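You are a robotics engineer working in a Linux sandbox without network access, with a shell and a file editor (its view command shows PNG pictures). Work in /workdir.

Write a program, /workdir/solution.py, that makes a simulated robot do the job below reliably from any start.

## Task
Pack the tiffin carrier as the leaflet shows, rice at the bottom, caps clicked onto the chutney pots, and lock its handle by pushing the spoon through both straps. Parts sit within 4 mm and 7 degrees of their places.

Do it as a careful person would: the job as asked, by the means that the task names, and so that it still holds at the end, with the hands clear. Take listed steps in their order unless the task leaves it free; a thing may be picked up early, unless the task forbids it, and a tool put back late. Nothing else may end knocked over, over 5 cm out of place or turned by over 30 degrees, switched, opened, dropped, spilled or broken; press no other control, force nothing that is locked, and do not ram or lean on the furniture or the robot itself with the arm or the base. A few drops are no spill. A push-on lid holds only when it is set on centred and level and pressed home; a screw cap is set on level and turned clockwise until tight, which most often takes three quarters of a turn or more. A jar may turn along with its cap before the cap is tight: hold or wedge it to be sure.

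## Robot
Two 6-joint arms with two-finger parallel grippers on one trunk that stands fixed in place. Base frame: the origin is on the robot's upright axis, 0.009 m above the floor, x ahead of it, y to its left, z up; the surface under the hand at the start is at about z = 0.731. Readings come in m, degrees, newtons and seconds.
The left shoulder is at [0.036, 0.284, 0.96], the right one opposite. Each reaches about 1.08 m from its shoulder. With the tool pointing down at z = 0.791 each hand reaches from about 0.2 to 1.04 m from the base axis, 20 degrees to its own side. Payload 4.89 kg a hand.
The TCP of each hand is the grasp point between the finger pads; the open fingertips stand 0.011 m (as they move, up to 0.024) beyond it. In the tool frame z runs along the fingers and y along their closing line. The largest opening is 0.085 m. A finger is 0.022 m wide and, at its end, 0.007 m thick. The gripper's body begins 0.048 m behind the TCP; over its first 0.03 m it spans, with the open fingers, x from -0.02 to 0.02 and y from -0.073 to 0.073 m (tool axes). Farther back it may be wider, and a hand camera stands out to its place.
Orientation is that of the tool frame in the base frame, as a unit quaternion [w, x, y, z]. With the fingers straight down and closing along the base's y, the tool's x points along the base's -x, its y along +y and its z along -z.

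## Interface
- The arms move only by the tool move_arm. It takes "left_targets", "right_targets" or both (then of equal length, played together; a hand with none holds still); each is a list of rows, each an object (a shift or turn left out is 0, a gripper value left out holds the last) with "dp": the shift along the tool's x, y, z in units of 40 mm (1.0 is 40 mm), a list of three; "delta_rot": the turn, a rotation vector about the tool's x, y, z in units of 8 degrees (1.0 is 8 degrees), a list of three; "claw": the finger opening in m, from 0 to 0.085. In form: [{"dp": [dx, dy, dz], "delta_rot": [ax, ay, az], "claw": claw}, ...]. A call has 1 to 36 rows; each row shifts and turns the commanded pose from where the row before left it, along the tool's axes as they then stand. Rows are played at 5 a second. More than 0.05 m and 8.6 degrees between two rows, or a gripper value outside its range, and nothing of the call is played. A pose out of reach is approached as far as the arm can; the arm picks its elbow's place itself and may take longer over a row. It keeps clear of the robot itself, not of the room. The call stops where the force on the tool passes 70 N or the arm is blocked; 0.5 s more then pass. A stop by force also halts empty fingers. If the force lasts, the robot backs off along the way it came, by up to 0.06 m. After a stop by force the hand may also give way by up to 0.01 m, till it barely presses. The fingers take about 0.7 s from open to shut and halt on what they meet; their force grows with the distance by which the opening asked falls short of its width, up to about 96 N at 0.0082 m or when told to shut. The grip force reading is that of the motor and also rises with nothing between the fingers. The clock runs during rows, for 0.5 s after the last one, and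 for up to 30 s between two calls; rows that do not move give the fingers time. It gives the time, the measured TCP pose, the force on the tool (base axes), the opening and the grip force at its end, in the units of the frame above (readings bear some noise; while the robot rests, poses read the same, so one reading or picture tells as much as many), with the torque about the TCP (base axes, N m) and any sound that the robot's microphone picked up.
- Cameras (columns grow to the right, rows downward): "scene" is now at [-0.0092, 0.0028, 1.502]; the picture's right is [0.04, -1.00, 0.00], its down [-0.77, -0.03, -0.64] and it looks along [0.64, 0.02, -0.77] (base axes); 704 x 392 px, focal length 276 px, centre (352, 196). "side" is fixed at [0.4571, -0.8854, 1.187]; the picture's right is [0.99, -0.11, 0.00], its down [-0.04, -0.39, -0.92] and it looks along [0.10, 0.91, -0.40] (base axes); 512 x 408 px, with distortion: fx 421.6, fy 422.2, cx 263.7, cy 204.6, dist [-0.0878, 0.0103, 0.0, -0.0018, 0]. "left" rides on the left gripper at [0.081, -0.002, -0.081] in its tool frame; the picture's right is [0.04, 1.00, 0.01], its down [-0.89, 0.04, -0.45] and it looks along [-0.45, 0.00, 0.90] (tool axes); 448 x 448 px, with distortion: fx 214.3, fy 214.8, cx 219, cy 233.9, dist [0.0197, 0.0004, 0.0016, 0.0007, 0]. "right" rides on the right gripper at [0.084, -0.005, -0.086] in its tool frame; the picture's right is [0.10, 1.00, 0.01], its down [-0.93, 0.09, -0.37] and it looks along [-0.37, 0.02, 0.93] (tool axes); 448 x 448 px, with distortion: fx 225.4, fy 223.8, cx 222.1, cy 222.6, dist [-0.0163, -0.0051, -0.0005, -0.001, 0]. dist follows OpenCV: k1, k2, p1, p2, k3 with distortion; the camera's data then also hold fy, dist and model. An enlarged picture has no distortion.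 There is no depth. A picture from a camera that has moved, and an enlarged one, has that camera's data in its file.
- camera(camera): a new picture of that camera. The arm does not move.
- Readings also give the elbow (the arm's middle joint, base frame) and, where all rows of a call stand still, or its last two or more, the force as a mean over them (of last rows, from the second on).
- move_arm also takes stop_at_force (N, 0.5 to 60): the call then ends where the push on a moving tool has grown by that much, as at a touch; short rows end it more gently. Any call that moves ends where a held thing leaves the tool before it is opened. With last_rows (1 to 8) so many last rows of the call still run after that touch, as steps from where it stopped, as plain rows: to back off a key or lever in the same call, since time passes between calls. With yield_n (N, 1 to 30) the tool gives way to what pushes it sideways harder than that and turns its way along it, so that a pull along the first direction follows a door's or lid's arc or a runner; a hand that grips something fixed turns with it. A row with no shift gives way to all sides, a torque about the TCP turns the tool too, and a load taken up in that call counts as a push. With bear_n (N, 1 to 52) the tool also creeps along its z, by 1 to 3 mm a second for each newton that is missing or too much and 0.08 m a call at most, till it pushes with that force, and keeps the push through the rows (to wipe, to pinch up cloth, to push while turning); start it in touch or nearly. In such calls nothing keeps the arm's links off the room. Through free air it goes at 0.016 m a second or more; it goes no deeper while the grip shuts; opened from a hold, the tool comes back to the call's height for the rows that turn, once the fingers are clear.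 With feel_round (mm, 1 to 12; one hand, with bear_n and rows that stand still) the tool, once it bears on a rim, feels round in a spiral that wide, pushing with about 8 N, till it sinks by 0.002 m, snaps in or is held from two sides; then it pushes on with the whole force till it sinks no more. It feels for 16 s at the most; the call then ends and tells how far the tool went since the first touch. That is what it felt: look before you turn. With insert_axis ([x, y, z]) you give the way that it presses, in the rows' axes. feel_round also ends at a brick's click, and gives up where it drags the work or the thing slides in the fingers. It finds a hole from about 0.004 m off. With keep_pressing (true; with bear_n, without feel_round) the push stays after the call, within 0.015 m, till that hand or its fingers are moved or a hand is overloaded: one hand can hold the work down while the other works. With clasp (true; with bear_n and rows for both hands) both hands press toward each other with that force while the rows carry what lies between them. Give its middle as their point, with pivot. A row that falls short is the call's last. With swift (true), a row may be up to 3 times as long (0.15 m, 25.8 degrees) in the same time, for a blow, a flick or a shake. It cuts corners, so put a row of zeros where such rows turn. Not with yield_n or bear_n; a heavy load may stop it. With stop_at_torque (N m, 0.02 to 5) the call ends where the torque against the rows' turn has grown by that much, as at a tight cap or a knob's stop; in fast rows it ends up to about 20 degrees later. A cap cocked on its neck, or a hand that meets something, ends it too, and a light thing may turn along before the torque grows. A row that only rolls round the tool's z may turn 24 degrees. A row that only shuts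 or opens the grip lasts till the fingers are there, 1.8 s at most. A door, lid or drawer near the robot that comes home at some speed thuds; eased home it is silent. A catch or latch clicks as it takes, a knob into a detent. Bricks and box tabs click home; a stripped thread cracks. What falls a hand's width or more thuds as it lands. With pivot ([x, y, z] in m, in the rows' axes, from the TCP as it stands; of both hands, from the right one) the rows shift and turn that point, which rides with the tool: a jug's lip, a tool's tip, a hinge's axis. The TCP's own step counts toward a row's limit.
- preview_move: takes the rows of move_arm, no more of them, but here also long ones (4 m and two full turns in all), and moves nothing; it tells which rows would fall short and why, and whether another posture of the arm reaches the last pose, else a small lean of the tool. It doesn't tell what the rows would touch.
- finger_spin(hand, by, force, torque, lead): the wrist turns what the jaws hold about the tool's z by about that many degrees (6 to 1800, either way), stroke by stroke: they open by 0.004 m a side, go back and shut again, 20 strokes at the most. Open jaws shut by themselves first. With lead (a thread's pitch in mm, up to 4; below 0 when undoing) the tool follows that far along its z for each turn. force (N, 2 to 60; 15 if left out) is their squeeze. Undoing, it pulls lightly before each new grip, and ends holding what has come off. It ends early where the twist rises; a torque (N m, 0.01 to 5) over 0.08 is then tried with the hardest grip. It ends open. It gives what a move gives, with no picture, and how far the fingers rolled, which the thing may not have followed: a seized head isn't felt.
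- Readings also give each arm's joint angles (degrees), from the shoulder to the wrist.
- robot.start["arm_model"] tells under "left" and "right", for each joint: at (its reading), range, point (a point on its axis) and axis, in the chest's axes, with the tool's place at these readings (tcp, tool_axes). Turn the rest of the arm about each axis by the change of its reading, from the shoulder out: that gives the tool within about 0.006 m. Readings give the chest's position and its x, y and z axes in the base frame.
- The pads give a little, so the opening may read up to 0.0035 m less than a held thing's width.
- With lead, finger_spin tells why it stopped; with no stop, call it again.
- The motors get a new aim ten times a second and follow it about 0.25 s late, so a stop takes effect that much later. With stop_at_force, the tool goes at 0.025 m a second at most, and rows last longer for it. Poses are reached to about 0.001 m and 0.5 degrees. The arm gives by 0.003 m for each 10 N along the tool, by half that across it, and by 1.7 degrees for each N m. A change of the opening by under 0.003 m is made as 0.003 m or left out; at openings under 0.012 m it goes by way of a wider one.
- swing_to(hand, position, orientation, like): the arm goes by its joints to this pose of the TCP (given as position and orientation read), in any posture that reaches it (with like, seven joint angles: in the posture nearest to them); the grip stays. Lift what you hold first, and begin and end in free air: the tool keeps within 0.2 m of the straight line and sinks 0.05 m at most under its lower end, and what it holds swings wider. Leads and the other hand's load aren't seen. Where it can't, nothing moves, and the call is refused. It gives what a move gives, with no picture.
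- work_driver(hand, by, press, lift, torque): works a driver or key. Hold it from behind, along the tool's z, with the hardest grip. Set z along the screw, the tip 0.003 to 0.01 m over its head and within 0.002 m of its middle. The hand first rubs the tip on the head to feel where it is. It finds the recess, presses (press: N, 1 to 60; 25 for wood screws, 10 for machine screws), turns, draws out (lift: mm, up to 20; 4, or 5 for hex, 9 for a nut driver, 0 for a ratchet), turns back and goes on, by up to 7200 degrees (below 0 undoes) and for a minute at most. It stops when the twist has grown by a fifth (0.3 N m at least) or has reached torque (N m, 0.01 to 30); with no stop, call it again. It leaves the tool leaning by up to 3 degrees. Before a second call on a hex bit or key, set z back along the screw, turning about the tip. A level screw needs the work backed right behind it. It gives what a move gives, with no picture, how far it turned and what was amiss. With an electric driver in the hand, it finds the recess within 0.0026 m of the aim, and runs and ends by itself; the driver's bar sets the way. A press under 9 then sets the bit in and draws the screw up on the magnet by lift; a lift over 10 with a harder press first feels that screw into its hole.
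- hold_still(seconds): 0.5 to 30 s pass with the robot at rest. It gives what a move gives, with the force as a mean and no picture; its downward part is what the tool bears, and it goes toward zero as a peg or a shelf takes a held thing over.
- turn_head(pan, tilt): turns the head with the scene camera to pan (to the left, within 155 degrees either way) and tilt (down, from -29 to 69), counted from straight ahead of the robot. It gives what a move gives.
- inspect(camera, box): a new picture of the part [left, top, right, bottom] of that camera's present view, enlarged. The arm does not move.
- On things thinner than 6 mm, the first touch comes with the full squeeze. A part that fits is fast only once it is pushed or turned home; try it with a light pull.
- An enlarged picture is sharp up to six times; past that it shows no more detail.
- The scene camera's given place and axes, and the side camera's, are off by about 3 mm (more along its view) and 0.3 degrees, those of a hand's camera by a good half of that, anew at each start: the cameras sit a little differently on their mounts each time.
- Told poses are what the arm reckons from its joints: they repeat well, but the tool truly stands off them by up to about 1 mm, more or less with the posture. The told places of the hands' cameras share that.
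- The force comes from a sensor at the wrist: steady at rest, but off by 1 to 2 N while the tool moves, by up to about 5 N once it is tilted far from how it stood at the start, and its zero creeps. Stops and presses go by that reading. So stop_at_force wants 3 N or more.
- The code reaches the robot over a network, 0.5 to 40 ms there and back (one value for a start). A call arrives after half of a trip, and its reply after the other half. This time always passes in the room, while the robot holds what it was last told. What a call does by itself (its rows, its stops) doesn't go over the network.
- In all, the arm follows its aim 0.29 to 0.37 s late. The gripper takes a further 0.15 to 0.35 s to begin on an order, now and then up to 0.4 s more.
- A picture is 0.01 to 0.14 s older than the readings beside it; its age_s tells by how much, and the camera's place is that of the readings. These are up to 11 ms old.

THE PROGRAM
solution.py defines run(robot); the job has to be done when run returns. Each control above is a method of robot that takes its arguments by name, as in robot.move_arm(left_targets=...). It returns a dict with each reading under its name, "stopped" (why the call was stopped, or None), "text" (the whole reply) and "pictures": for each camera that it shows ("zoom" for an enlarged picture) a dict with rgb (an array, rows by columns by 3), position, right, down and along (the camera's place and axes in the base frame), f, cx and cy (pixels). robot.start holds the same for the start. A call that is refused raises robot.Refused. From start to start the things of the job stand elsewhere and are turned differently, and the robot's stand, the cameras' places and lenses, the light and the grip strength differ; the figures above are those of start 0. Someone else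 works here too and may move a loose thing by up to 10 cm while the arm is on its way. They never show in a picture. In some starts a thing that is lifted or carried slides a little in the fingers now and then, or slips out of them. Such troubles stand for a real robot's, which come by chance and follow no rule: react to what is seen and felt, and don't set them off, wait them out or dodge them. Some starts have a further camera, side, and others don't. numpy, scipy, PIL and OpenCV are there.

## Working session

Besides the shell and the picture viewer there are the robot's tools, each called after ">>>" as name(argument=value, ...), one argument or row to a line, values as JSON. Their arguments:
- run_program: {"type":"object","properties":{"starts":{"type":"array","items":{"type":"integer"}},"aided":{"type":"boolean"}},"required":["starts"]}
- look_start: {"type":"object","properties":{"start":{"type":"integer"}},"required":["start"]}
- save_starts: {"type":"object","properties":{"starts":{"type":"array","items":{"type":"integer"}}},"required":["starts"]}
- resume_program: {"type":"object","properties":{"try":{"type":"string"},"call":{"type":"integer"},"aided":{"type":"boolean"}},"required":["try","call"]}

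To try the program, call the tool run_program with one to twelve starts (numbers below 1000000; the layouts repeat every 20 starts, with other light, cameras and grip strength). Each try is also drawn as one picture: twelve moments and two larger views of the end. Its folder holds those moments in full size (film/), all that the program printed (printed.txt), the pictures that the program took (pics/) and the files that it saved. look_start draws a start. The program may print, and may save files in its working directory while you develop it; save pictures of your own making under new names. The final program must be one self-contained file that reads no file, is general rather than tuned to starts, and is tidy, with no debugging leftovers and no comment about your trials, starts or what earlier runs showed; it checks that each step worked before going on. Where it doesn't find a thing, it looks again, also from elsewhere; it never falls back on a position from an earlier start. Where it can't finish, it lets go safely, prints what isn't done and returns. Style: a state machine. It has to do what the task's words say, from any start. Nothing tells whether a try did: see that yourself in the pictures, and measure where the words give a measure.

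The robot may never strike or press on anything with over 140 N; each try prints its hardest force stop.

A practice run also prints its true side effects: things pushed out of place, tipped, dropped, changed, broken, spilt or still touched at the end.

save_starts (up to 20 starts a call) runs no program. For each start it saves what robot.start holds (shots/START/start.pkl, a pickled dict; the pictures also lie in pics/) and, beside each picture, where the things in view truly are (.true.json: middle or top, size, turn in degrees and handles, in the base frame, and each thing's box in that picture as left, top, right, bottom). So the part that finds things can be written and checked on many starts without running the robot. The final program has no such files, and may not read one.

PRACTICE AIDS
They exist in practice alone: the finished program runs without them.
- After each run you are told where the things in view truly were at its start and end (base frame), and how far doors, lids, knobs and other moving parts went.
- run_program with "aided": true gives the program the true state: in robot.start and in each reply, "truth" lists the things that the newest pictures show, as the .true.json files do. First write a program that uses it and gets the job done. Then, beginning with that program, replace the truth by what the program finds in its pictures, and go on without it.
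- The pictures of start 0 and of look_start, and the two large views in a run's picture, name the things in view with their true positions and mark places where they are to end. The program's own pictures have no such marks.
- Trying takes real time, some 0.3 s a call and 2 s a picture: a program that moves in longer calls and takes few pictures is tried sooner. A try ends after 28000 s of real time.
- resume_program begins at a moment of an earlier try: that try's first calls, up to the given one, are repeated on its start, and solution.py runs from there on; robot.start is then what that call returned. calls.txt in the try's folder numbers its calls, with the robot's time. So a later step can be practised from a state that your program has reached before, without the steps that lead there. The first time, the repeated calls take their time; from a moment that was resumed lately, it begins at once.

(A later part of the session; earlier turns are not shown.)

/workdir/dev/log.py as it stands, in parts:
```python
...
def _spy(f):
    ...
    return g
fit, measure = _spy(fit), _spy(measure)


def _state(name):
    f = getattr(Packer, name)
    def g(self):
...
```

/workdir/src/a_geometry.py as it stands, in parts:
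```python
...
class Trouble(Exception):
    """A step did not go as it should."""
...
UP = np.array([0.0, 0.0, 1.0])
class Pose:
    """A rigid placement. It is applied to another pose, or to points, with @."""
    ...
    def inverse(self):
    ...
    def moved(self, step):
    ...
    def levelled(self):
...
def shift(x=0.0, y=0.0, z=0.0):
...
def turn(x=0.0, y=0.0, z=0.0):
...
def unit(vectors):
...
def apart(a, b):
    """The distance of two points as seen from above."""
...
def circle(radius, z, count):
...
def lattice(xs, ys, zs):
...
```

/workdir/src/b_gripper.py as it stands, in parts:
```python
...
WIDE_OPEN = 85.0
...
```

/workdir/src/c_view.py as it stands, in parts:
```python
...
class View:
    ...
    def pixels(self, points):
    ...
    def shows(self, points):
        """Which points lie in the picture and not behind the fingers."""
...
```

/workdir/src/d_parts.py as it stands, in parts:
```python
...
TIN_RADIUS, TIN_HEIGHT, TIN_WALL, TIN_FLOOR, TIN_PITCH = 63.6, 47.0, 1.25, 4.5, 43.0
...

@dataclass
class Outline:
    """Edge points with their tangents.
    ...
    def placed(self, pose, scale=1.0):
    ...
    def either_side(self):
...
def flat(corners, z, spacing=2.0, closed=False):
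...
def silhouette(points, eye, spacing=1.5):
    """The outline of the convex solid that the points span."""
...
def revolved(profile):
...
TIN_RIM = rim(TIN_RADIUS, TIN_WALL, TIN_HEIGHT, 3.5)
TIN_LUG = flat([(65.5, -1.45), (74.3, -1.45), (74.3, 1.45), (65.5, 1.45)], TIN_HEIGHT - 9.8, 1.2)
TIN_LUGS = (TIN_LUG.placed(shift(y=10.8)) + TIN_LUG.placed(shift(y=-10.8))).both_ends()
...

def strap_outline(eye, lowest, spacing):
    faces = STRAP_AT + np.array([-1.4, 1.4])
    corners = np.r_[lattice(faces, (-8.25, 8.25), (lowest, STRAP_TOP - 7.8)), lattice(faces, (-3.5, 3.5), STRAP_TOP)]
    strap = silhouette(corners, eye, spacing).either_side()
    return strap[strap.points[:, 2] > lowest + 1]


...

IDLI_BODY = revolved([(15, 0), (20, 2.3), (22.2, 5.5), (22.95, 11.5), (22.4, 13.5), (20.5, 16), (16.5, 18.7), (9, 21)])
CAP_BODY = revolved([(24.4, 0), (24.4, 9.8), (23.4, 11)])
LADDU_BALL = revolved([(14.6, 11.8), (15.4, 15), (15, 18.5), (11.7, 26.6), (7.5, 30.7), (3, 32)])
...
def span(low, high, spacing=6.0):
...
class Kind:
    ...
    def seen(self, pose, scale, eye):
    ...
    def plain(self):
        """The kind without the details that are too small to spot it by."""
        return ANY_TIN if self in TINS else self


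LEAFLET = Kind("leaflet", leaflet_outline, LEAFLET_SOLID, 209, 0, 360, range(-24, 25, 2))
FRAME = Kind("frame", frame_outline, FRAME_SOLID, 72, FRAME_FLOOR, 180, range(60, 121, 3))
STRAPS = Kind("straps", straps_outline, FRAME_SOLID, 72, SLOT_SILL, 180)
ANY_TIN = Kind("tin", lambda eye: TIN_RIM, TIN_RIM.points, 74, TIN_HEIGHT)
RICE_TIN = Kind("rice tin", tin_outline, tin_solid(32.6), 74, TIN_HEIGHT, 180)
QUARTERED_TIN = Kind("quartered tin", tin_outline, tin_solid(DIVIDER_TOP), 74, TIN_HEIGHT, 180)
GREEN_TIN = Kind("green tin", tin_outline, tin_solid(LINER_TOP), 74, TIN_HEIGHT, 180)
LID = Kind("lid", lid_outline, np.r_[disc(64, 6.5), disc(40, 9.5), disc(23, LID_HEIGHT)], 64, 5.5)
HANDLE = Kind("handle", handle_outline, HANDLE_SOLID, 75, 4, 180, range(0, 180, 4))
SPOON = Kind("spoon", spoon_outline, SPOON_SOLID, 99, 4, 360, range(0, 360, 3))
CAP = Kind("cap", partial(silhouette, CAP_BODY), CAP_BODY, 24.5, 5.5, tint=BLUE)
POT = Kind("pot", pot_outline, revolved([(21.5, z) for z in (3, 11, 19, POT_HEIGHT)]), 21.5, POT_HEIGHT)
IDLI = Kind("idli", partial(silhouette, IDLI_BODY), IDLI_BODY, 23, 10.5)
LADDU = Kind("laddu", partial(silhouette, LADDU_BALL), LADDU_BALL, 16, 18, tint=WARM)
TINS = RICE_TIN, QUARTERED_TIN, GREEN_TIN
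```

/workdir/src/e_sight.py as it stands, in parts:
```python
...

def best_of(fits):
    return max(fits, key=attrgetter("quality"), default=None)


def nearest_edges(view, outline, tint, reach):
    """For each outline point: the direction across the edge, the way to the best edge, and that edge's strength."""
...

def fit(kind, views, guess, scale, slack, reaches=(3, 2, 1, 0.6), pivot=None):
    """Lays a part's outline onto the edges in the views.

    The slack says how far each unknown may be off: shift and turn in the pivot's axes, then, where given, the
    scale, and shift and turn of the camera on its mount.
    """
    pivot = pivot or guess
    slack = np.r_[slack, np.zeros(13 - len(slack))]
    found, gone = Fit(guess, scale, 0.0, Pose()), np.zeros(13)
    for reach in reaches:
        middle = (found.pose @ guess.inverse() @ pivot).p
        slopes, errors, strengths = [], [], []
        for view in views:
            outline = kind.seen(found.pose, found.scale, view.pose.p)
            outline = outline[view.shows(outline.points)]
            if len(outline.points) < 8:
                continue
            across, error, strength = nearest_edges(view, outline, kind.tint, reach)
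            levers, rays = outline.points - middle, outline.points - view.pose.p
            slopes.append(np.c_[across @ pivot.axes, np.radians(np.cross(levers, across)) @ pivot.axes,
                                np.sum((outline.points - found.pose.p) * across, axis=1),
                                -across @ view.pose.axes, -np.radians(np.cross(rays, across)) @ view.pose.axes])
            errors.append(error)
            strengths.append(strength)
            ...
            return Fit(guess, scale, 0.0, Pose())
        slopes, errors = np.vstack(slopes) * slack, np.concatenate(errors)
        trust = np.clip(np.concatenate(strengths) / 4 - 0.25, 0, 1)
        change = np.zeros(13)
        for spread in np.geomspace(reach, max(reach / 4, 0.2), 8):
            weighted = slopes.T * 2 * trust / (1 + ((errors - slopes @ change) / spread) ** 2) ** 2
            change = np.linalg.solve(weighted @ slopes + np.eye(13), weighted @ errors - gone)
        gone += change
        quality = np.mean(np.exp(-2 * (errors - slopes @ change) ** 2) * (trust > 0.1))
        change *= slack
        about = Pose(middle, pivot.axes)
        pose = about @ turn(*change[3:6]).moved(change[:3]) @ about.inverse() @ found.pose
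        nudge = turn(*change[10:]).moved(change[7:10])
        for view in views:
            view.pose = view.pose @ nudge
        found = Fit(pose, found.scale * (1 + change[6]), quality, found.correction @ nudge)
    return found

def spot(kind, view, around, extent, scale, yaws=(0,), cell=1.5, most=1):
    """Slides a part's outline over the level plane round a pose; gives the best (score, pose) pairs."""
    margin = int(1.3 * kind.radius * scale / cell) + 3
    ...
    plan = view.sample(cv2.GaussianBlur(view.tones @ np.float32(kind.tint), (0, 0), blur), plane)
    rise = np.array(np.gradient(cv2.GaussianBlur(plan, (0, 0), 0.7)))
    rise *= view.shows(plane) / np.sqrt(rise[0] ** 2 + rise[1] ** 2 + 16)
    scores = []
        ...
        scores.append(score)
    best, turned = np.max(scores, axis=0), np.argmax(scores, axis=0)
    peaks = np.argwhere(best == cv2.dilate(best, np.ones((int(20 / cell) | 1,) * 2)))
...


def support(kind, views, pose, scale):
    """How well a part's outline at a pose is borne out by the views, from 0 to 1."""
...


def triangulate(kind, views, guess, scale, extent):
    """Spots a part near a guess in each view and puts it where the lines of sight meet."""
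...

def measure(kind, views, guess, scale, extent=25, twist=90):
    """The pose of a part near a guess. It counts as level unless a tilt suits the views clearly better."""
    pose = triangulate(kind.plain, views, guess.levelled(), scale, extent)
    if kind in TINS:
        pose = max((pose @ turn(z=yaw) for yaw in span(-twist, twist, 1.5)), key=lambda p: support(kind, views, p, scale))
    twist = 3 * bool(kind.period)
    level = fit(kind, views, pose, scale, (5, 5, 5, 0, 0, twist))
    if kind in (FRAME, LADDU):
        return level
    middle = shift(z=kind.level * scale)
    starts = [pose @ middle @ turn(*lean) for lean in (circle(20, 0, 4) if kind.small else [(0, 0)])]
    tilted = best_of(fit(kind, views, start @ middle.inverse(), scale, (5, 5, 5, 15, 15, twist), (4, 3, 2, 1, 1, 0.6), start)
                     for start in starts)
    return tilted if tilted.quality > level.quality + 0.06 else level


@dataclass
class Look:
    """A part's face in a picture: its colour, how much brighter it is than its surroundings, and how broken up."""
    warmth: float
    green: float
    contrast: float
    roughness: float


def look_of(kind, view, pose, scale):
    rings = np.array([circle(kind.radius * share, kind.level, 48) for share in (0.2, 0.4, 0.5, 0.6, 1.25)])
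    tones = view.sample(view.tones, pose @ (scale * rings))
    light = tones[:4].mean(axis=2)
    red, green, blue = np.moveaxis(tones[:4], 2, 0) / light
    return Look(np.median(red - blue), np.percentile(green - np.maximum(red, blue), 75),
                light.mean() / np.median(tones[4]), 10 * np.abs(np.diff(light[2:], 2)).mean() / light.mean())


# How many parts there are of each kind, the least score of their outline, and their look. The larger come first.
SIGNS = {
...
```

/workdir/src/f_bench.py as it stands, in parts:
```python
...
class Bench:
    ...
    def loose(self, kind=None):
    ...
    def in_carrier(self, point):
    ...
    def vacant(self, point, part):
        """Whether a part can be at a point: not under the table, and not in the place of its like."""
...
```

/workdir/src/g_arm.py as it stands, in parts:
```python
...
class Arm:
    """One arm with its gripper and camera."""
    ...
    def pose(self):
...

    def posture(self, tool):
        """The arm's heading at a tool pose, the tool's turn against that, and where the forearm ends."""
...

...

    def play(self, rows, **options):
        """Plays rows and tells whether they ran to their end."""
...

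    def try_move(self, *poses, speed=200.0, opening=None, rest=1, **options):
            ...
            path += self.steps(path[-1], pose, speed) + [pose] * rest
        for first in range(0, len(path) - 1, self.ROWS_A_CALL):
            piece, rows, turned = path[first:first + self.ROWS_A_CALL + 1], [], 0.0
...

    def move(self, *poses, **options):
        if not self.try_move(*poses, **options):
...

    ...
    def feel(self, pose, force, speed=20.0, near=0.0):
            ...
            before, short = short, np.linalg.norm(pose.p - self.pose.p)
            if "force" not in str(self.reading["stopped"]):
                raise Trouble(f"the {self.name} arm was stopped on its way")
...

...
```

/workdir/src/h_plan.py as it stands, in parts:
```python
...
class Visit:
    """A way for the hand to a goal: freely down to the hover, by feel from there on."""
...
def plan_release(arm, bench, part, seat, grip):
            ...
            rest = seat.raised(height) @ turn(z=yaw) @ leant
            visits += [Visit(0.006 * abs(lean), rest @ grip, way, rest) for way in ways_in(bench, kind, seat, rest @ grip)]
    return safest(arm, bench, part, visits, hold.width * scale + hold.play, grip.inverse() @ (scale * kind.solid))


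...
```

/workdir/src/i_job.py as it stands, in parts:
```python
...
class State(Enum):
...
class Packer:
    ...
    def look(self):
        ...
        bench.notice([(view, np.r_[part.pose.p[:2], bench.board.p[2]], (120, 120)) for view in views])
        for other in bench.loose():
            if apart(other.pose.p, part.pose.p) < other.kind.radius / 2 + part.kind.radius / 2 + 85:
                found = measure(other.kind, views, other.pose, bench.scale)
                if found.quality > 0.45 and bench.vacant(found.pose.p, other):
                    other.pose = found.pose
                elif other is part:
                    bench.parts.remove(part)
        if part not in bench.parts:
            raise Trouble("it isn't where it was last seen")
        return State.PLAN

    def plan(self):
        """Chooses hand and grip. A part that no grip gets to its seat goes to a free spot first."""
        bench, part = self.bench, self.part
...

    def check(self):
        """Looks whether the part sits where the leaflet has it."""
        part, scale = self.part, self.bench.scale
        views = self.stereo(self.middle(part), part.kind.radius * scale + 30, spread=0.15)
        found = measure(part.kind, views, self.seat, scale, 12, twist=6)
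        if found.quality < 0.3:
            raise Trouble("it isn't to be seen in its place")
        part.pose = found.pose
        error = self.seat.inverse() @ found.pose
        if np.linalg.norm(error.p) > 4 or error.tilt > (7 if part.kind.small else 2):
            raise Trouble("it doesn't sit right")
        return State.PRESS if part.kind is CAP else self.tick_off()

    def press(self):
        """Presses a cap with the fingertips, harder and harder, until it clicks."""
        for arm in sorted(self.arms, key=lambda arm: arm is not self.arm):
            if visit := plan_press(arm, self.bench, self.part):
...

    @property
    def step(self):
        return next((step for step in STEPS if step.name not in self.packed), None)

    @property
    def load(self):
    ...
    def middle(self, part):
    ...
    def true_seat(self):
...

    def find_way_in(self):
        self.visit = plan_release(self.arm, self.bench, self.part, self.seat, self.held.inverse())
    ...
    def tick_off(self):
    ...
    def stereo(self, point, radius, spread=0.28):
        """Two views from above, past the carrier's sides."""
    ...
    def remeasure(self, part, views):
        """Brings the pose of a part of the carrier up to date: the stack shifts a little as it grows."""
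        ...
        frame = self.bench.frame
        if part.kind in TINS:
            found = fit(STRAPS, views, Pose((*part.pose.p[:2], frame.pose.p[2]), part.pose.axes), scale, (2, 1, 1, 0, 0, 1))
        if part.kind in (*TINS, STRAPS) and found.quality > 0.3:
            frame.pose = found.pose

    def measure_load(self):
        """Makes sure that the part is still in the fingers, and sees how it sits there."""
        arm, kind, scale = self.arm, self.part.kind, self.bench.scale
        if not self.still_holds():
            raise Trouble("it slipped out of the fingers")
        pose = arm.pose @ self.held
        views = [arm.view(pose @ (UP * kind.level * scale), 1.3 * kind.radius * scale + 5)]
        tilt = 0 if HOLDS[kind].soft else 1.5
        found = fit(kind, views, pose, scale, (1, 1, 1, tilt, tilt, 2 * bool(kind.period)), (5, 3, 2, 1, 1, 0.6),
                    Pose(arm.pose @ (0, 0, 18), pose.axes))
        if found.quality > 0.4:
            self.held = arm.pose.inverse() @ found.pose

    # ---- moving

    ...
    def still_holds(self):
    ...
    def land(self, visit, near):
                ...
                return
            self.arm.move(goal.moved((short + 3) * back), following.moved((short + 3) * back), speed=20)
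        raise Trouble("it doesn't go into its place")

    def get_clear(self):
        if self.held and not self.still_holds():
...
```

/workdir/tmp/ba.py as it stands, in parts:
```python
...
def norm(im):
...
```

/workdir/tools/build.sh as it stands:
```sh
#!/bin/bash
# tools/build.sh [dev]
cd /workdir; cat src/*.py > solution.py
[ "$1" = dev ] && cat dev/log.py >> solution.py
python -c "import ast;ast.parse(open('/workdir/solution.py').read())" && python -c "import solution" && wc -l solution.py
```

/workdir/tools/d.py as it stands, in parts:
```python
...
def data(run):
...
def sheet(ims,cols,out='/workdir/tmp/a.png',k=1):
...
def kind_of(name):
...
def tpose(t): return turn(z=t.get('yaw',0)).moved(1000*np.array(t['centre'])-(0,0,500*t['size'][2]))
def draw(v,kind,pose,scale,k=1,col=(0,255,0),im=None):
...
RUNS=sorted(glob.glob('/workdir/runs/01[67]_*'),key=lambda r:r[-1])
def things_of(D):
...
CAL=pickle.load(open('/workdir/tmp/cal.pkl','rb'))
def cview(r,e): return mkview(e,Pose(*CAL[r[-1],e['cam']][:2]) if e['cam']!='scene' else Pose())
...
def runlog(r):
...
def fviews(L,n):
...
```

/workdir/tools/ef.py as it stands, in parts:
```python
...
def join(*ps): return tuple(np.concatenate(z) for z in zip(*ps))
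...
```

View /workdir/tmp/a.png

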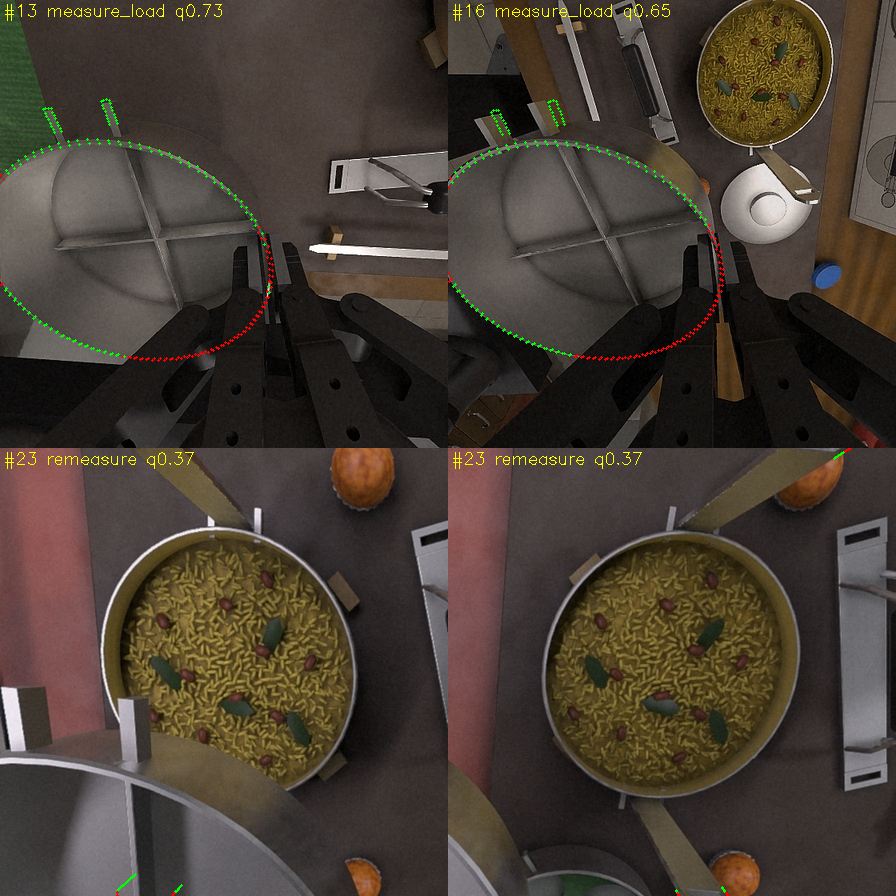

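```bash
cd /workdir && cat > tmp/u2.py <<'E'
import sys; sys.path.insert(0,'/workdir/tools')
from d import *
ims=[]
for r,ns in (('018_start0',(32,53)),('018_start1',(26,))):
    L=runlog(r)
    for n in ns:
        k,vs,g,p,s=fviews(L,n); v=vs[0]
        t=cv2.GaussianBlur(v.tones,(0,0),2)
        ch=(t[...,1]*.7+t[...,0]*.3-t[...,2])
        ims+=[v.rgb,np.uint8(np.clip(128+20*(ch-np.median(ch)),0,255))]
        e=np.hypot(*np.gradient(v.tones.mean(2))); ims.append(np.uint8(np.clip(e*50,0,255)))
sheet(ims,3,k=.9)
E
python tmp/u2.py
```

```text
(no output)
```

View /workdir/tmp/a.png

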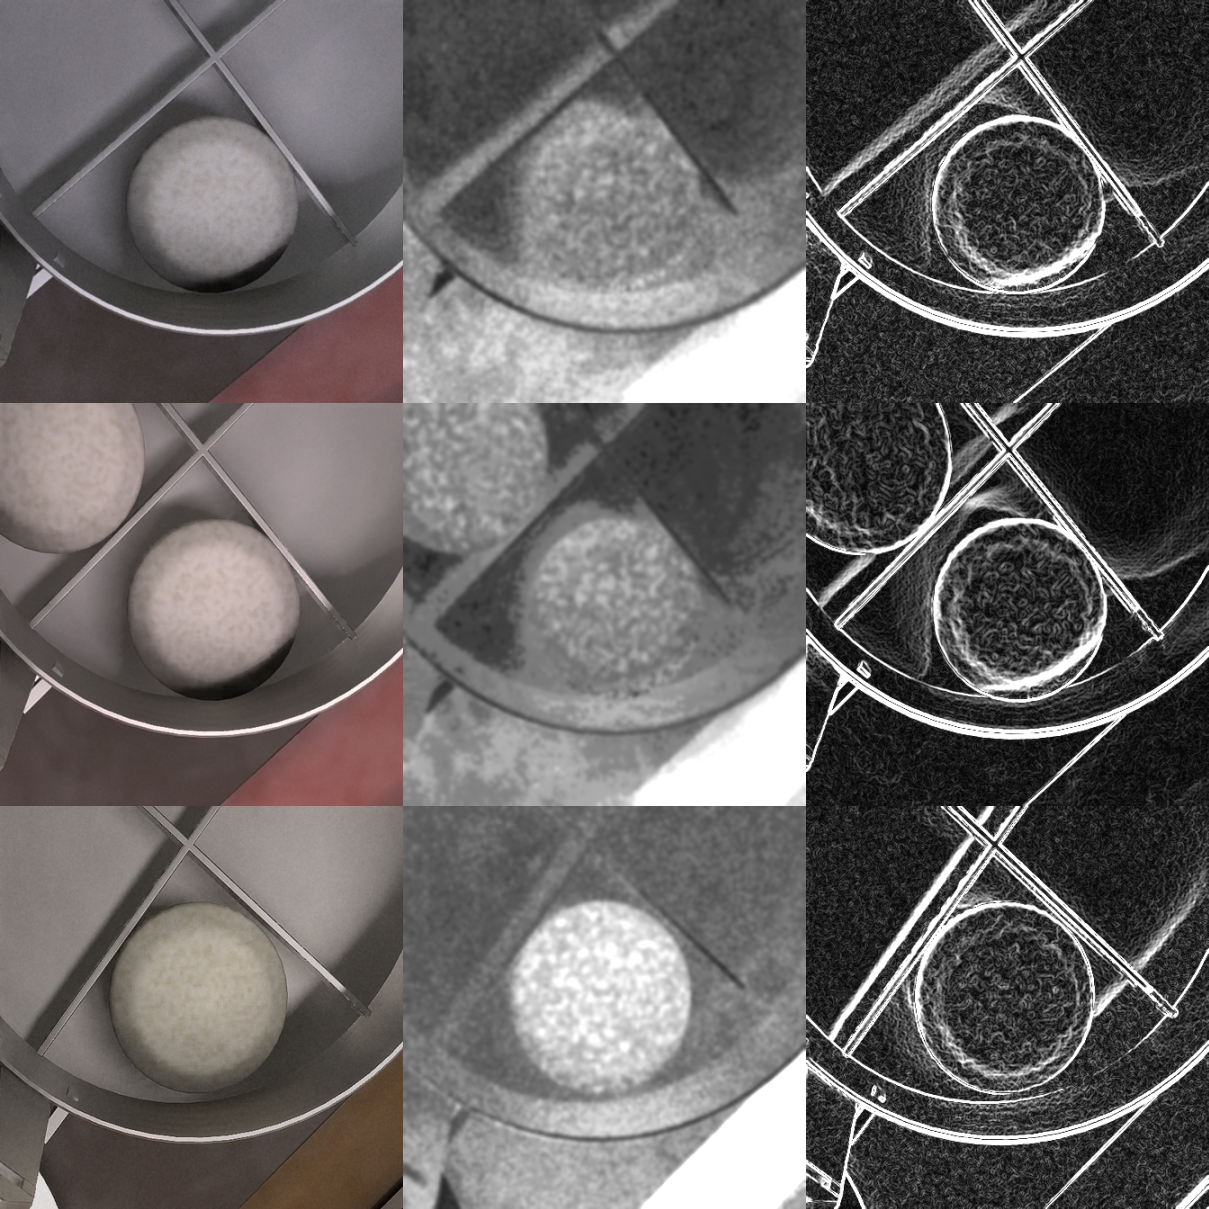

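```bash
cd /workdir && cat > tools/ed.py <<'E'
def sub(f,*pairs):
    import glob
    f=glob.glob('/workdir/src/'+f+'*')[0] if '/' not in f else f
    s=open(f).read()
    for a,b in zip(pairs[::2],pairs[1::2]):
        assert s.count(a)==1,(s.count(a),a)
        s=s.replace(a,b)
    open(f,'w').write(s)
def block(f,start,end,new):
    import glob
    f=glob.glob('/workdir/src/'+f+'*')[0] if '/' not in f else f
    s=open(f).read(); assert s.count(start)==1,(s.count(start),start)
    i=s.index(start); j=s.index(end,i+1) if end else len(s)
    open(f,'w').write(s[:i]+new+s[j:])
E
python - <<'E'
import sys; sys.path.insert(0,'tools')
from ed import *
block('g_','        for first in range(0, len(path) - 1, self.ROWS_A_CALL):','    def move(self','''        for first in range(1, len(path), self.ROWS_A_CALL):
            rows = [self.row_to(pose, opening) for pose in path[first:first + self.ROWS_A_CALL]]
            if not self.play(rows, **options):
                if np.abs([row["delta_rot"] for row in rows]).sum() * self.ROW_TURN > 0.2:
                    self.goal, self.row_axes = self.pose, self.pose.axes
                self.goal = Pose(self.pose.p, self.goal.axes)
                return False
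        return True

''')
sub('g_','''    def play(self, rows''','''    def row_to(self, pose, opening):
        """The row that takes the goal to a pose. The robot rounds each row, so the next makes up for that."""
        step = np.round((pose.p - self.goal.p) @ self.row_axes, 1)
        twist = np.round((self.goal.inverse() @ pose).rotation, 2)
        self.goal = self.goal.moved(self.row_axes @ step) @ turn(*twist)
        self.row_axes = self.row_axes @ turn(*twist).axes
        row = {"dp": (step / self.ROW_SHIFT).tolist(), "delta_rot": (twist / self.ROW_TURN).tolist()}
        return row if opening is None else {**row, "claw": float(np.clip(opening, 0, WIDE_OPEN)) / 1000}

    def play(self, rows''',
'''                if np.abs([row["delta_rot"] for row in rows]).sum() * self.ROW_TURN > 0.2:''',
'''                if np.abs([row["delta_rot"] for row in rows]).sum() * self.ROW_TURN > 0.2 or not self.touched:''',
'''    def posture(self, tool):''','''    @property
    def touched(self):
        return "force" in str(self.reading["stopped"])

    def posture(self, tool):''',
'''            if "force" not in str(self.reading["stopped"]):''','''            if not self.touched:''')
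block('d_','TIN_LUG = flat','def strap_outline','''LUG_TOP = flat([(65.5, -1.45), (74.3, -1.45), (74.3, 1.45), (65.5, 1.45)], 0, 1.2)
LUG_BODY = lattice((62, 74.3), (-1.45, 1.45), (-9.8, 0))
LUG_PLACES = [turn(z=yaw) @ shift(0, y, TIN_HEIGHT - 9.8) for yaw, y in product((0, 180), (-10.8, 10.8))]


def tin_outline(eye):
    outline = TIN_RIM
    for place in LUG_PLACES:
        sides = silhouette(LUG_BODY, place.inverse() @ eye).either_side()
        lug = (LUG_TOP + sides[(sides.points[:, 2] < -0.5) & (sides.points[:, 0] > 65)]).placed(place)
        rays = eye - lug.points
        outline += lug[apart(lug.points + rays * (TIN_HEIGHT - lug.points[:, 2:]) / rays[:, 2:], 0) > TIN_RADIUS + 1]
    return outline


''')
sub('d_','''        return ANY_TIN if self in TINS else self
''','''        return ANY_TIN if self in TINS else self

    @property
    def on_any_ground(self):
        """The kind as it is sought in front of steel or paper, where a pale part may be the darker one."""
        if self not in (IDLI, LID, HANDLE, SPOON):
            return self
        return replace(self, outline=lambda eye: self.outline(eye).either_side())
''')
block('e_','    rise = np.array(np.gradient','    best, turned','''    rise = np.tensordot((1, 1j), np.gradient(cv2.GaussianBlur(plan, (0, 0), 0.7)), 1)
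    rise *= view.shows(plane) / np.hypot(np.abs(rise), 4)
    scores = []
    for yaw in yaws:
        outline = kind.seen(around @ turn(z=yaw), scale, view.pose.p)
        outline = outline[outline.sense == outline.sense.max()]
        power = 1 if outline.sense[0] else 2    # squaring a direction drops its sign
        rays = outline.points - view.pose.p
        inward = unit(np.cross(outline.tangents, rays)[:, :2])
        cells = (view.pose.p + rays * (middle - view.pose.p)[2] / rays[:, 2:] - middle)[:, :2] / cell
        cells = np.rint(cells - outline.sense[0] * inward / 2).astype(int) + margin
        stencil = np.zeros((2 * margin + 1,) * 2, complex)
        np.add.at(stencil, tuple(np.clip(cells, 0, 2 * margin).T), (inward @ (1, 1j)) ** power / len(rays))
        scores.append(sum(cv2.matchTemplate(np.float32(half(rise ** power)), np.float32(half(stencil)), cv2.TM_CCORR)
                          for half in (np.real, np.imag)))
''')
sub('e_','''        slopes, errors, strengths = [], [], []
        for view in views:
            outline = kind.seen(found.pose, found.scale, view.pose.p)
            outline = outline[view.shows(outline.points)]
''','''        slopes, errors, strengths = [], [], []
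        for view in views:
            whole = kind.seen(found.pose, found.scale, view.pose.p)
            outline = whole[view.shows(whole.points)]
''','''        quality = np.mean(np.exp(-2 * (errors - slopes @ change) ** 2) * (trust > 0.1))
''','''        borne = np.exp(-2 * (errors - slopes @ change) ** 2) * (trust > 0.1)
        quality = borne.sum() / max(len(borne), 0.4 * len(whole.points))
''','''@dataclass
class Look:''','''def measure_held(kind, views, tool, held, scale):
    """The pose of a part in the fingers, where it may have slid or turned between the pads."""
    pads = shift(z=18)
    if kind in TINS:
        slid = [held @ turn(z=yaw) for yaw in (3, -3, 6, -6, 9, -9)]
    else:
        slides = shift(x=5), shift(x=-5), shift(z=5), turn(y=6), turn(y=-6)
        slid = [pads @ slide @ pads.inverse() @ held for slide in slides]
    tilt = 0 if kind in (IDLI, LADDU) else 1.5
    firm, *others = (fit(kind.on_any_ground, views, tool @ start, scale, (1, 1, 1, tilt, tilt, 2 * bool(kind.period)),
                         (4, 3, 2, 1, 1, 0.6), tool @ Pose(pads.p, start.axes)) for start in [held] + slid)
    return best_of(others) if best_of(others).quality > firm.quality + 0.03 else firm


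@dataclass
class Look:''')
E
cat > tmp/u3.py <<'E'
import sys; sys.path.insert(0,'/workdir/tools')
from d import *
ims=[]
for r,ns in (('018_start0',(32,53,33,34)),('018_start1',(26,27))):
    L=runlog(r)
    for n in ns:
        k,vs,g,p,s=fviews(L,n)
        f=measure(k.on_any_ground,vs,g,s,12); print(r,n,f.quality.round(2),f.pose.p,f.pose.tilt, [t['centre'] for t in L[1][n]['truth'] if 'idli' in t['name'] and t['centre'][2]>.79])
for r in ('018_start0','018_start1'):
    L=runlog(r)
    for n,F in enumerate(L[1]):
        if F['who']=='measure_load':
            k,vs,g,p,s=fviews(L,n); tool=Pose(*F['views'][0][2])
            f=measure_held(k,vs,tool,tool.inverse()@g,s); print(n,k.name,round(F['quality'],2),f.quality.round(2),f.pose.p-p.p,round(f.pose.yaw-p.yaw,1))
            if k in TINS: ims.append(draw(vs[0],k,f.pose,s))
sheet(ims[2:],3)
E
python tmp/u3.py; python tmp/t10.py | tail -12
```

```text
018_start0 32 0.81 [726.32   8.1  793.  ] 0.0 [[0.727, 0.008, 0.804]]
018_start0 53 0.86 [729.31   8.51 793.01] 0.0 [[0.729, 0.008, 0.804], [0.675, 0.002, 0.804]]
018_start0 33 0.76 [723.45  10.17 793.24] 20.252999381106708 [[0.727, 0.008, 0.804]]
018_start0 34 0.73 [722.94   6.77 792.51] 22.14347540442651 [[0.727, 0.008, 0.804]]
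018_start1 26 0.86 [654.79  -9.37 811.9 ] 10.373027550014388 [[0.654, -0.008, 0.823]]
018_start1 27 0.73 [652.17  -7.98 812.35] 4.996611154792284 [[0.654, -0.008, 0.823]]
6 rice tin 0.85 0.84 [ 0.08 -0.11 -0.07] -0.1
8 rice tin 0.85 0.83 [ 0.07 -0.06 -0.05] -0.0
21 quartered tin 0.75 0.73 [ 0.3  -0.1  -0.18] 0.4
24 quartered tin 0.76 0.73 [ 0.18  0.28 -0.19] -0.0
28 idli 0.65 0.93 [ 2.77  0.16 -1.02] 0.0
31 idli 0.5 0.92 [ 1.74 -1.7  -0.93] 0.0
38 idli 0.88 0.94 [ 0.12  1.63 -0.73] -0.0
41 idli 0.64 0.91 [ 0.1  -0.52 -0.18] -0.0
44 idli 0.65 0.88 [ 0.03 -0.26 -0.08] -0.0
45 idli 0.52 0.84 [-0.12 -0.26 -0.17] 0.0
49 idli 0.6 0.92 [-1.96 -1.71 -0.93] -0.0
52 idli 0.64 0.94 [ 0.38 -0.86 -0.26] 0.0
5 rice tin 0.71 0.71 [-0.07  0.64 -0.35] -0.4
7 rice tin 0.79 0.76 [ 0.1   0.57 -0.33] -0.4
13 quartered tin 0.73 0.65 [-0.19 -0.05 -0.09] 0.1
16 quartered tin 0.65 0.81 [ 0.   -0.22 -0.05] 6.1
22 idli 0.8 0.93 [-0.34  1.4  -1.07] -0.0
25 idli 0.72 0.88 [ 0.15 -0.44 -0.09] -0.0
2 0.85 0.999 (0.996) 86.5 leaf 0.91 16 14.0 [] []
2 0.85 0.995 (0.996) 86.5 leaf 0.91 16 16.0 [] []
3 0.84 1.035 (1.014) 95.7 leaf 0.94 16 17.0 [] []
3 0.85 1.024 (1.014) 95.7 leaf 0.95 16 11.0 [] []
4 0.90 1.038 (1.029) 84.0 leaf 0.91 16 13.0 [] []
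4 0.91 1.023 (1.029) 84.0 leaf 0.88 16 8.0 [] []
6 0.86 1.053 (1.033) 89.6 leaf 0.87 16 19.0 [] []
6 0.85 1.032 (1.033) 89.6 leaf 0.87 16 16.0 [] []
7 0.87 1.079 (1.072) 92.1 leaf 0.79 16 12.0 [] []
7 0.86 1.072 (1.072) 92.1 leaf 0.8 16 13.0 [] []
9 0.89 1.082 (1.067) 84.5 leaf 0.76 16 15.0 [] []
9 0.88 1.069 (1.067) 84.5 leaf 0.76 16 16.0 [] []
```

View /workdir/tmp/a.png

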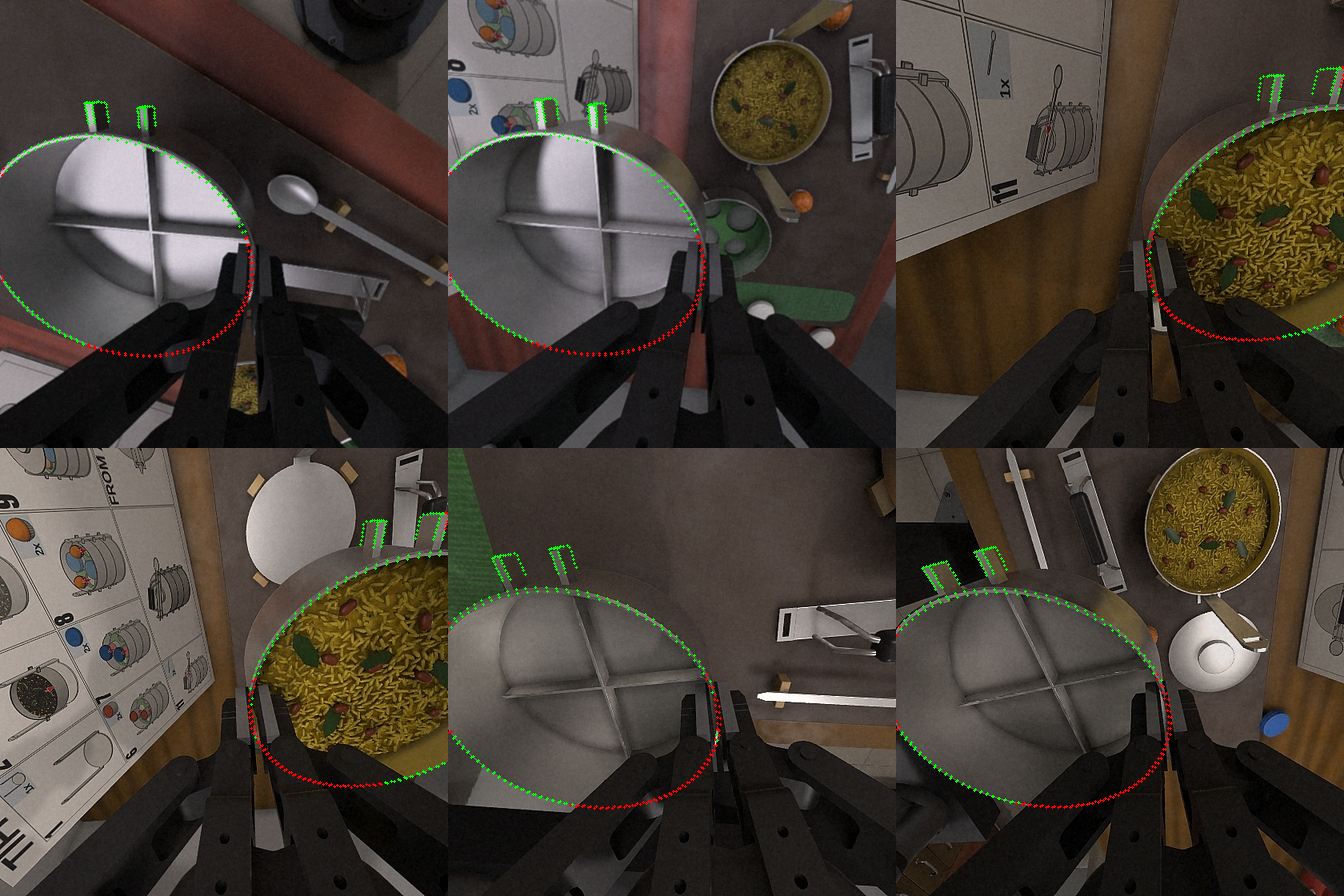

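```bash
cd /workdir && cat > tmp/u4.py <<'E'
import sys; sys.path.insert(0,'/workdir/tools')
from d import *
rows=[]
for r in RUNS:
    D=data(r); s=np.mean([CAL[r[-1],c][2] for c in ('left','right') if (r[-1],c) in CAL])
    T=things_of(D); i=0
    es=[e for e in D if e['tag'] not in ('scene','cal','sweep')]
    for a,b in zip(es[::2],es[1::2]):
        k=kind_of(a['tag'])
        if a['tag']!=b['tag'] or k not in (IDLI,CAP,POT): continue
        vs=[cview(r,a),cview(r,b)]
        t=min((t for t in T if t['name']==a['tag']),key=lambda t:np.linalg.norm(vs[0].pixels(1000*np.array(t['centre']))-224))
        g=Pose(tpose(t).p)
        pose=triangulate(k,vs,g,s,25); level=fit(k,vs,pose,s,(5,5,5)); middle=shift(z=k.level*s)
        starts=[pose@middle@turn(*l) for l in circle(20,0,4)]
        til=[fit(k,vs,st@middle.inverse(),s,(5,5,5,15,15,0),(4,3,2,1,1,.6),st) for st in starts]; tl=best_of(til)
        bz=min(tpose(u).p[2] for u in T if 'rice' in u['name'])
        rows.append((k.name,r[-1],t['tilt'],round(level.quality,2),round(tl.quality,2),round(tl.pose.tilt),round(level.pose.p[2]-bz,1),np.round(np.degrees(tl.pose.axes[:2,2])).tolist(),[round(x.quality,2) for x in til]))
for x in sorted(rows):
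    if x[2]>2 or x[4]>x[3]+.04: print(*x)
print(len(rows))
E
python tmp/u4.py | sed 's/np.float64//g'
```

```text
Traceback (most recent call last):
  File "/workdir/tmp/u4.py", line 6, in <module>
    T=things_of(D); i=0
  File "/workdir/tools/d.py", line 35, in things_of
    for t in e['truth'] or []:
             ~^^^^^^^^^
TypeError: list indices must be integers or slices, not str
```

```bash
cd /workdir && head -8 tmp/t10.py; python - <<'E'
import sys; sys.path.insert(0,'/workdir/tools')
from d import *
D=data(RUNS[0]); print(type(D),len(D),[type(x) for x in D]); print([e['tag'] for e in D[0]][-40:]); print(list(CAL.items())[0])
E
```

```text
import sys; sys.path.insert(0,'tools')
from d import *
import time
for r in RUNS:
    D,_=data(r); T=things_of(D); s=CAL[r[-1],'left'][2]; z=tpose([t for t in T if 'rice' in t['name']][0]).p[2]
    for zz in (742,z):
        t0=time.time()
        S=[(cview(r,e),np.array([x,y,zz]),(170,200)) for e,(x,y) in zip([e for e in D if e['tag']=='scene'],product((470,780),(-370,0,370)))]
<class 'tuple'> 2 [<class 'list'>, <class 'list'>]
['green lined tiffin tin', 'small idli', 'small idli', 'small idli', 'small idli', 'chutney pot', 'chutney pot', 'small idli', 'small idli', 'sweep', 'sweep', 'cal', 'cal', 'cal', 'cal', 'cal', 'cal', 'cal', 'small idli', 'small idli', 'blue pot cap', 'blue pot cap', 'blue pot cap', 'blue pot cap', 'chutney pot', 'chutney pot', 'quartered tiffin tin', 'quartered tiffin tin', 'tiffin lid', 'tiffin lid', 'laddu', 'laddu', 'tiffin carrier handle', 'tiffin carrier handle', 'long locking spoon', 'long locking spoon', 'frame', 'frame', 'sweep', 'sweep']
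(('0', 'left'), (array([3.13, 1.51, 3.29]), array([[ 1.,  0.,  0.],
       [-0.,  1.,  0.],
       [-0., -0.,  1.]]), np.float64(1.0035037738039632)))
```

```bash
cd /workdir && sed -i 's/D=data(r); s=/D=data(r)[0]; s=/' tmp/u4.py && python tmp/u4.py | sed 's/np.float64//g'
```

```text
cap 0 20 0.58 0.97 19 -3.0 [17.0, -9.0] [(0.97), (0.97), (0.6), (0.57)]
cap 1 15 0.71 0.97 14 -5.2 [14.0, 0.0] [(0.77), (0.97), (0.74), (0.8)]
idli 0 0 0.91 0.98 9 -10.8 [-7.0, 6.0] [(0.98), (0.98), (0.98), (0.98)]
idli 0 0 0.93 0.99 8 0.5 [-5.0, 6.0] [(0.99), (0.99), (0.99), (0.99)]
idli 2 0 0.91 0.97 11 1.3 [-7.0, 9.0] [(0.95), (0.97), (0.97), (0.97)]
idli 2 0 0.92 0.98 9 -8.9 [-5.0, 8.0] [(0.97), (0.97), (0.98), (0.98)]
idli 2 29 0.69 0.97 31 -2.8 [2.0, 29.0] [(0.74), (0.96), (0.97), (0.75)]
idli 3 24 0.5 0.97 25 -3.3 [-4.0, 24.0] [(0.63), (0.97), (0.97), (0.97)]
idli 4 24 0.68 0.93 23 -4.8 [2.0, 22.0] [(0.8), (0.91), (0.93), (0.77)]
idli 6 0 0.92 0.97 7 0.3 [-4.0, 6.0] [(0.97), (0.97), (0.97), (0.96)]
idli 6 18 0.79 0.98 14 -5.1 [-2.0, 13.0] [(0.88), (0.98), (0.98), (0.91)]
idli 6 19 0.82 0.98 14 -6.4 [-3.0, 13.0] [(0.87), (0.98), (0.98), (0.92)]
idli 7 0 0.85 0.95 9 -0.1 [-4.0, 8.0] [(0.9), (0.9), (0.94), (0.95)]
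idli 7 0 0.87 0.98 10 1.5 [-8.0, 5.0] [(0.97), (0.98), (0.98), (0.98)]
idli 9 0 0.89 0.97 9 -0.1 [-6.0, 6.0] [(0.97), (0.97), (0.97), (0.97)]
idli 9 0 0.91 0.98 9 0.4 [-5.0, 7.0] [(0.97), (0.97), (0.98), (0.98)]
64
```

```bash
cd /workdir && cat >> tools/d.py <<'E'
def truth_near(F,kind,p):
    ts=[t for t in F['truth'] or [] if kind_of(t['name']) is kind and t['size'][0]<.26]
    return min(ts,key=lambda t:np.linalg.norm(1000*np.array(t['centre'])-p.p),default=None)
def supportfn(kind,v,pose,s,reach=1.2):
    o=kind.seen(pose,s,v.pose.p); o=o[v.shows(o.points)]
    a,e,st=nearest_edges(v,o,kind.tint,reach); ok=st>2
    n=a@pose.axes; n*=np.sign(np.sum(n*(pose.inverse()@o.points-UP*kind.level*s),1))[:,None]
    return np.degrees(np.arcsin(n[ok,2])),(e*np.sum(n*(a@pose.axes),1))[ok]/s
def binned(x,y,edges):
    x,y=np.concatenate(x),np.concatenate(y)
    return ' '.join('%d:%.2f'%((a+b)/2,np.median(y[(x>=a)&(x<b)])) for a,b in zip(edges,edges[1:]) if ((x>=a)&(x<b)).sum()>8)
E
cat > tmp/u5.py <<'E'
import sys; sys.path.insert(0,'/workdir/tools')
from d import *
X,Y=[],[];X2,Y2=[],[]
for r in ('018_start0','018_start1'):
    L=runlog(r)
    for n,F in enumerate(L[1]):
        if F['kind']!='idli': continue
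        k,vs,g,p,s=fviews(L,n); t=truth_near(F,k,p); k=k.on_any_ground
        if F['who'] in('look','check'): p=p.levelled()
        p=p.moved(1000*np.array(t['centre'])-p@(0,0,10.5*s))
        ray=Pose(p@(0,0,10.5),vs[0].pose.axes)
        for v in vs:
            f=fit(k,[v],p,s,(2,2,0),pivot=ray); x,y=supportfn(k,v,f.pose,s); X.append(x);Y.append(y)
            if F['who'] in('measure_load','take'): x,y=supportfn(k,v,p,s,2); X2.append(x);Y2.append(y)
print(binned(X,Y,range(-65,70,10)));print(binned(X2,Y2,range(-65,70,10)))
E
python tmp/u5.py
```

```text
-50:-0.17 -40:-0.24 -30:-0.08 -20:0.04 -10:0.14 0:-0.05 10:-0.03 20:0.01 30:0.02 40:-0.10 50:-0.38 60:-0.15
-50:-0.82 -40:-0.73 -30:-0.66 -20:-0.33 -10:0.09 0:-0.35 10:0.27 20:0.18 30:-0.07 40:-0.04 50:-0.17 60:0.21
```

```bash
cd /workdir && python - <<'E'
import sys; sys.path.insert(0,'tools')
from ed import *
block('d_','IDLI_BODY =','CAP_BODY =','''IDLI_BODY = revolved([(14, 0), (19.6, 2.8), (22.1, 6), (22.95, 11.7), (22.4, 13.8), (20.4, 16.1), (16.3, 18.7), (9, 21)])
''')
block('e_','def measure(kind','@dataclass\nclass Look','''def measure(kind, views, guess, scale, extent=25, twist=90):
    """The pose of a part near a guess. It counts as level unless a tilt suits the views clearly better."""
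    pose = triangulate(kind.plain, views, guess.levelled(), scale, extent)
    if kind in TINS:
        pose = max((pose @ turn(z=yaw) for yaw in span(-twist, twist, 1.5)), key=partial(support, kind, views, scale))
    twist = 3 * bool(kind.period)
    level = fit(kind, views, pose, scale, (5, 5, 5, 0, 0, twist))
    if kind in (FRAME, LADDU):
        return level
    middle = shift(z=kind.level * scale)
    starts = [pose @ middle @ turn(*lean) for lean in (circle(20, 0, 4) if kind.small else [(0, 0)])]
    tilted = best_of(fit(kind, views, start @ middle.inverse(), scale, (5, 5, 5, 15, 15, twist), WIDE_REACHES, start)
                     for start in starts)
    return tilted if tilted.quality > level.quality + (0.13 if kind.small else 0.06) else level


def measure_held(kind, views, tool, held, scale):
    """The pose of a part in the fingers, where it may have slid or turned between the pads."""
    pads = shift(z=18)
    if kind in TINS:
        slid = [held @ turn(z=yaw) for yaw in (3, -3, 6, -6, 9, -9)]
    else:
        slides = [shift(x=5), shift(x=-5), shift(z=5)] + [turn(y=6), turn(y=-6)] * (kind not in (IDLI, LADDU))
        slid = [pads @ slide @ pads.inverse() @ held for slide in slides]
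    fits = []
    for start in (tool @ pose for pose in [held] + slid):
        if kind.small:  # one view tells little about its distance
            axes, slack = views[0].pose.axes, (1.5, 1.5, 0.25, 1.5 * (kind in (POT, CAP)))
        else:
            axes, slack = start.axes, (1, 1, 1, 1.5, 1.5, 2 * bool(kind.period))
        fits.append(fit(kind.on_any_ground, views, start, scale, slack, WIDE_REACHES, Pose(tool @ pads.p, axes)))
    return best_of(fits) if best_of(fits).quality > fits[0].quality + 0.03 else fits[0]


''')
sub('e_','def support(kind, views, pose, scale):','def support(kind, views, scale, pose):',
'''def best_of(fits):''','''# How far from the outline edges are sought, in each round of a fit.
REACHES, WIDE_REACHES = (3, 2, 1, 0.6), (4, 3, 2, 1, 1, 0.6)


def best_of(fits):''','reaches=(3, 2, 1, 0.6)','reaches=REACHES')
sub('h_','Visit(0.006 * abs(lean), rest','Visit(0.006 * abs(lean) + 0.02 * max(height, 0), rest')
block('i_','''        for other in bench.loose():
            if apart(other.pose.p, part''','    def plan(self)','''        for other in bench.loose():
            if apart(other.pose.p, part.pose.p) < other.kind.radius / 2 + part.kind.radius / 2 + 85:
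                kind = other.kind.on_any_ground if bench.in_carrier(other.pose.p) else other.kind
                found = measure(kind, views, other.pose, bench.scale)
                if found.quality > 0.45 and bench.vacant(found.pose.p, other):
                    other.pose = found.pose
                elif other is part:
                    bench.parts.remove(part)
        if part not in bench.parts:
            raise Trouble("it isn't where it was last seen")
        return self.accept() if self.sits_right() else State.PLAN

''')
block('i_','    def check(self)','    def press(self)','''    def check(self):
        """Looks whether the part sits where the leaflet has it."""
        part, scale = self.part, self.bench.scale
        around = self.top_tin if part.kind.small else part
        views = self.stereo(self.middle(around), around.kind.radius * scale + 15, spread=0.2)
        if around is not part:
            self.remeasure(around, views)
        found = measure(part.kind.on_any_ground, views, self.true_seat(), scale, 12, twist=6)
        if found.quality < 0.3:
            raise Trouble("it isn't to be seen in its place")
        part.pose = found.pose
        if not self.sits_right():
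            raise Trouble("it doesn't sit right")
        return self.accept()

''')
sub('i_','''    def find_way_in(self):''','''    @property
    def top_tin(self):
        return [part for part in self.packed.values() if part.kind in TINS][-1]

    def sits_right(self):
        error = self.true_seat().inverse() @ self.part.pose
        return np.linalg.norm(error.p) < 4 and error.tilt < (7 if self.part.kind.small else 2)

    def accept(self):
        return State.PRESS if self.part.kind is CAP else self.tick_off()

    def find_way_in(self):''')
block('i_','    def measure_load(self)','    # ---- moving','''    def measure_load(self):
        """Makes sure that the part is still in the fingers, sees how it sits there, and tells how far it has slid."""
        arm, kind, scale = self.arm, self.part.kind, self.bench.scale
        if not self.still_holds():
            raise Trouble("it slipped out of the fingers")
        before = self.load
        view = arm.view(arm.pose @ self.held @ (UP * kind.level * scale), 1.3 * kind.radius * scale + 5)
        found = measure_held(kind, [view], arm.pose, self.held, scale)
        if found.quality > 0.4:
            self.held = arm.pose.inverse() @ found.pose
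        return np.linalg.norm(self.load - before, axis=1).max()

''')
sub('i_','''following.moved((short + 3) * back), speed=20)
''','''following.moved((short + 3) * back), speed=20)
            if self.measure_load() > 2.5:
                raise Trouble("it has slid in the fingers")
''','''        if part.kind in TINS:
            found = fit(STRAPS, views, Pose((*part.pose.p[:2], frame.pose.p[2]), part.pose.axes), scale, (2, 1, 1, 0, 0, 1))
        if part.kind in (*TINS, STRAPS) and found.quality > 0.3:''','''        if part.kind in TINS:
            frame.pose = Pose((*part.pose.p[:2], frame.pose.p[2]), part.pose.axes)
            found = fit(STRAPS, views, frame.pose, scale, (2, 1, 1, 0, 0, 1))
        if part.kind in (*TINS, STRAPS) and found.quality > 0.5:''')
sub('dev/log.py','fit, measure = _spy(fit), _spy(measure)','''fit, measure = _spy(fit), _spy(measure)
_mh = measure_held
def measure_held(kind, views, tool, held, scale):
    def measure_load(): return _spy(lambda *a: _mh(kind, views, tool, held, scale))(kind, views, tool @ held, scale)
    return measure_load()''')
E
tools/build.sh dev
```

```text
1608 solution.py
```

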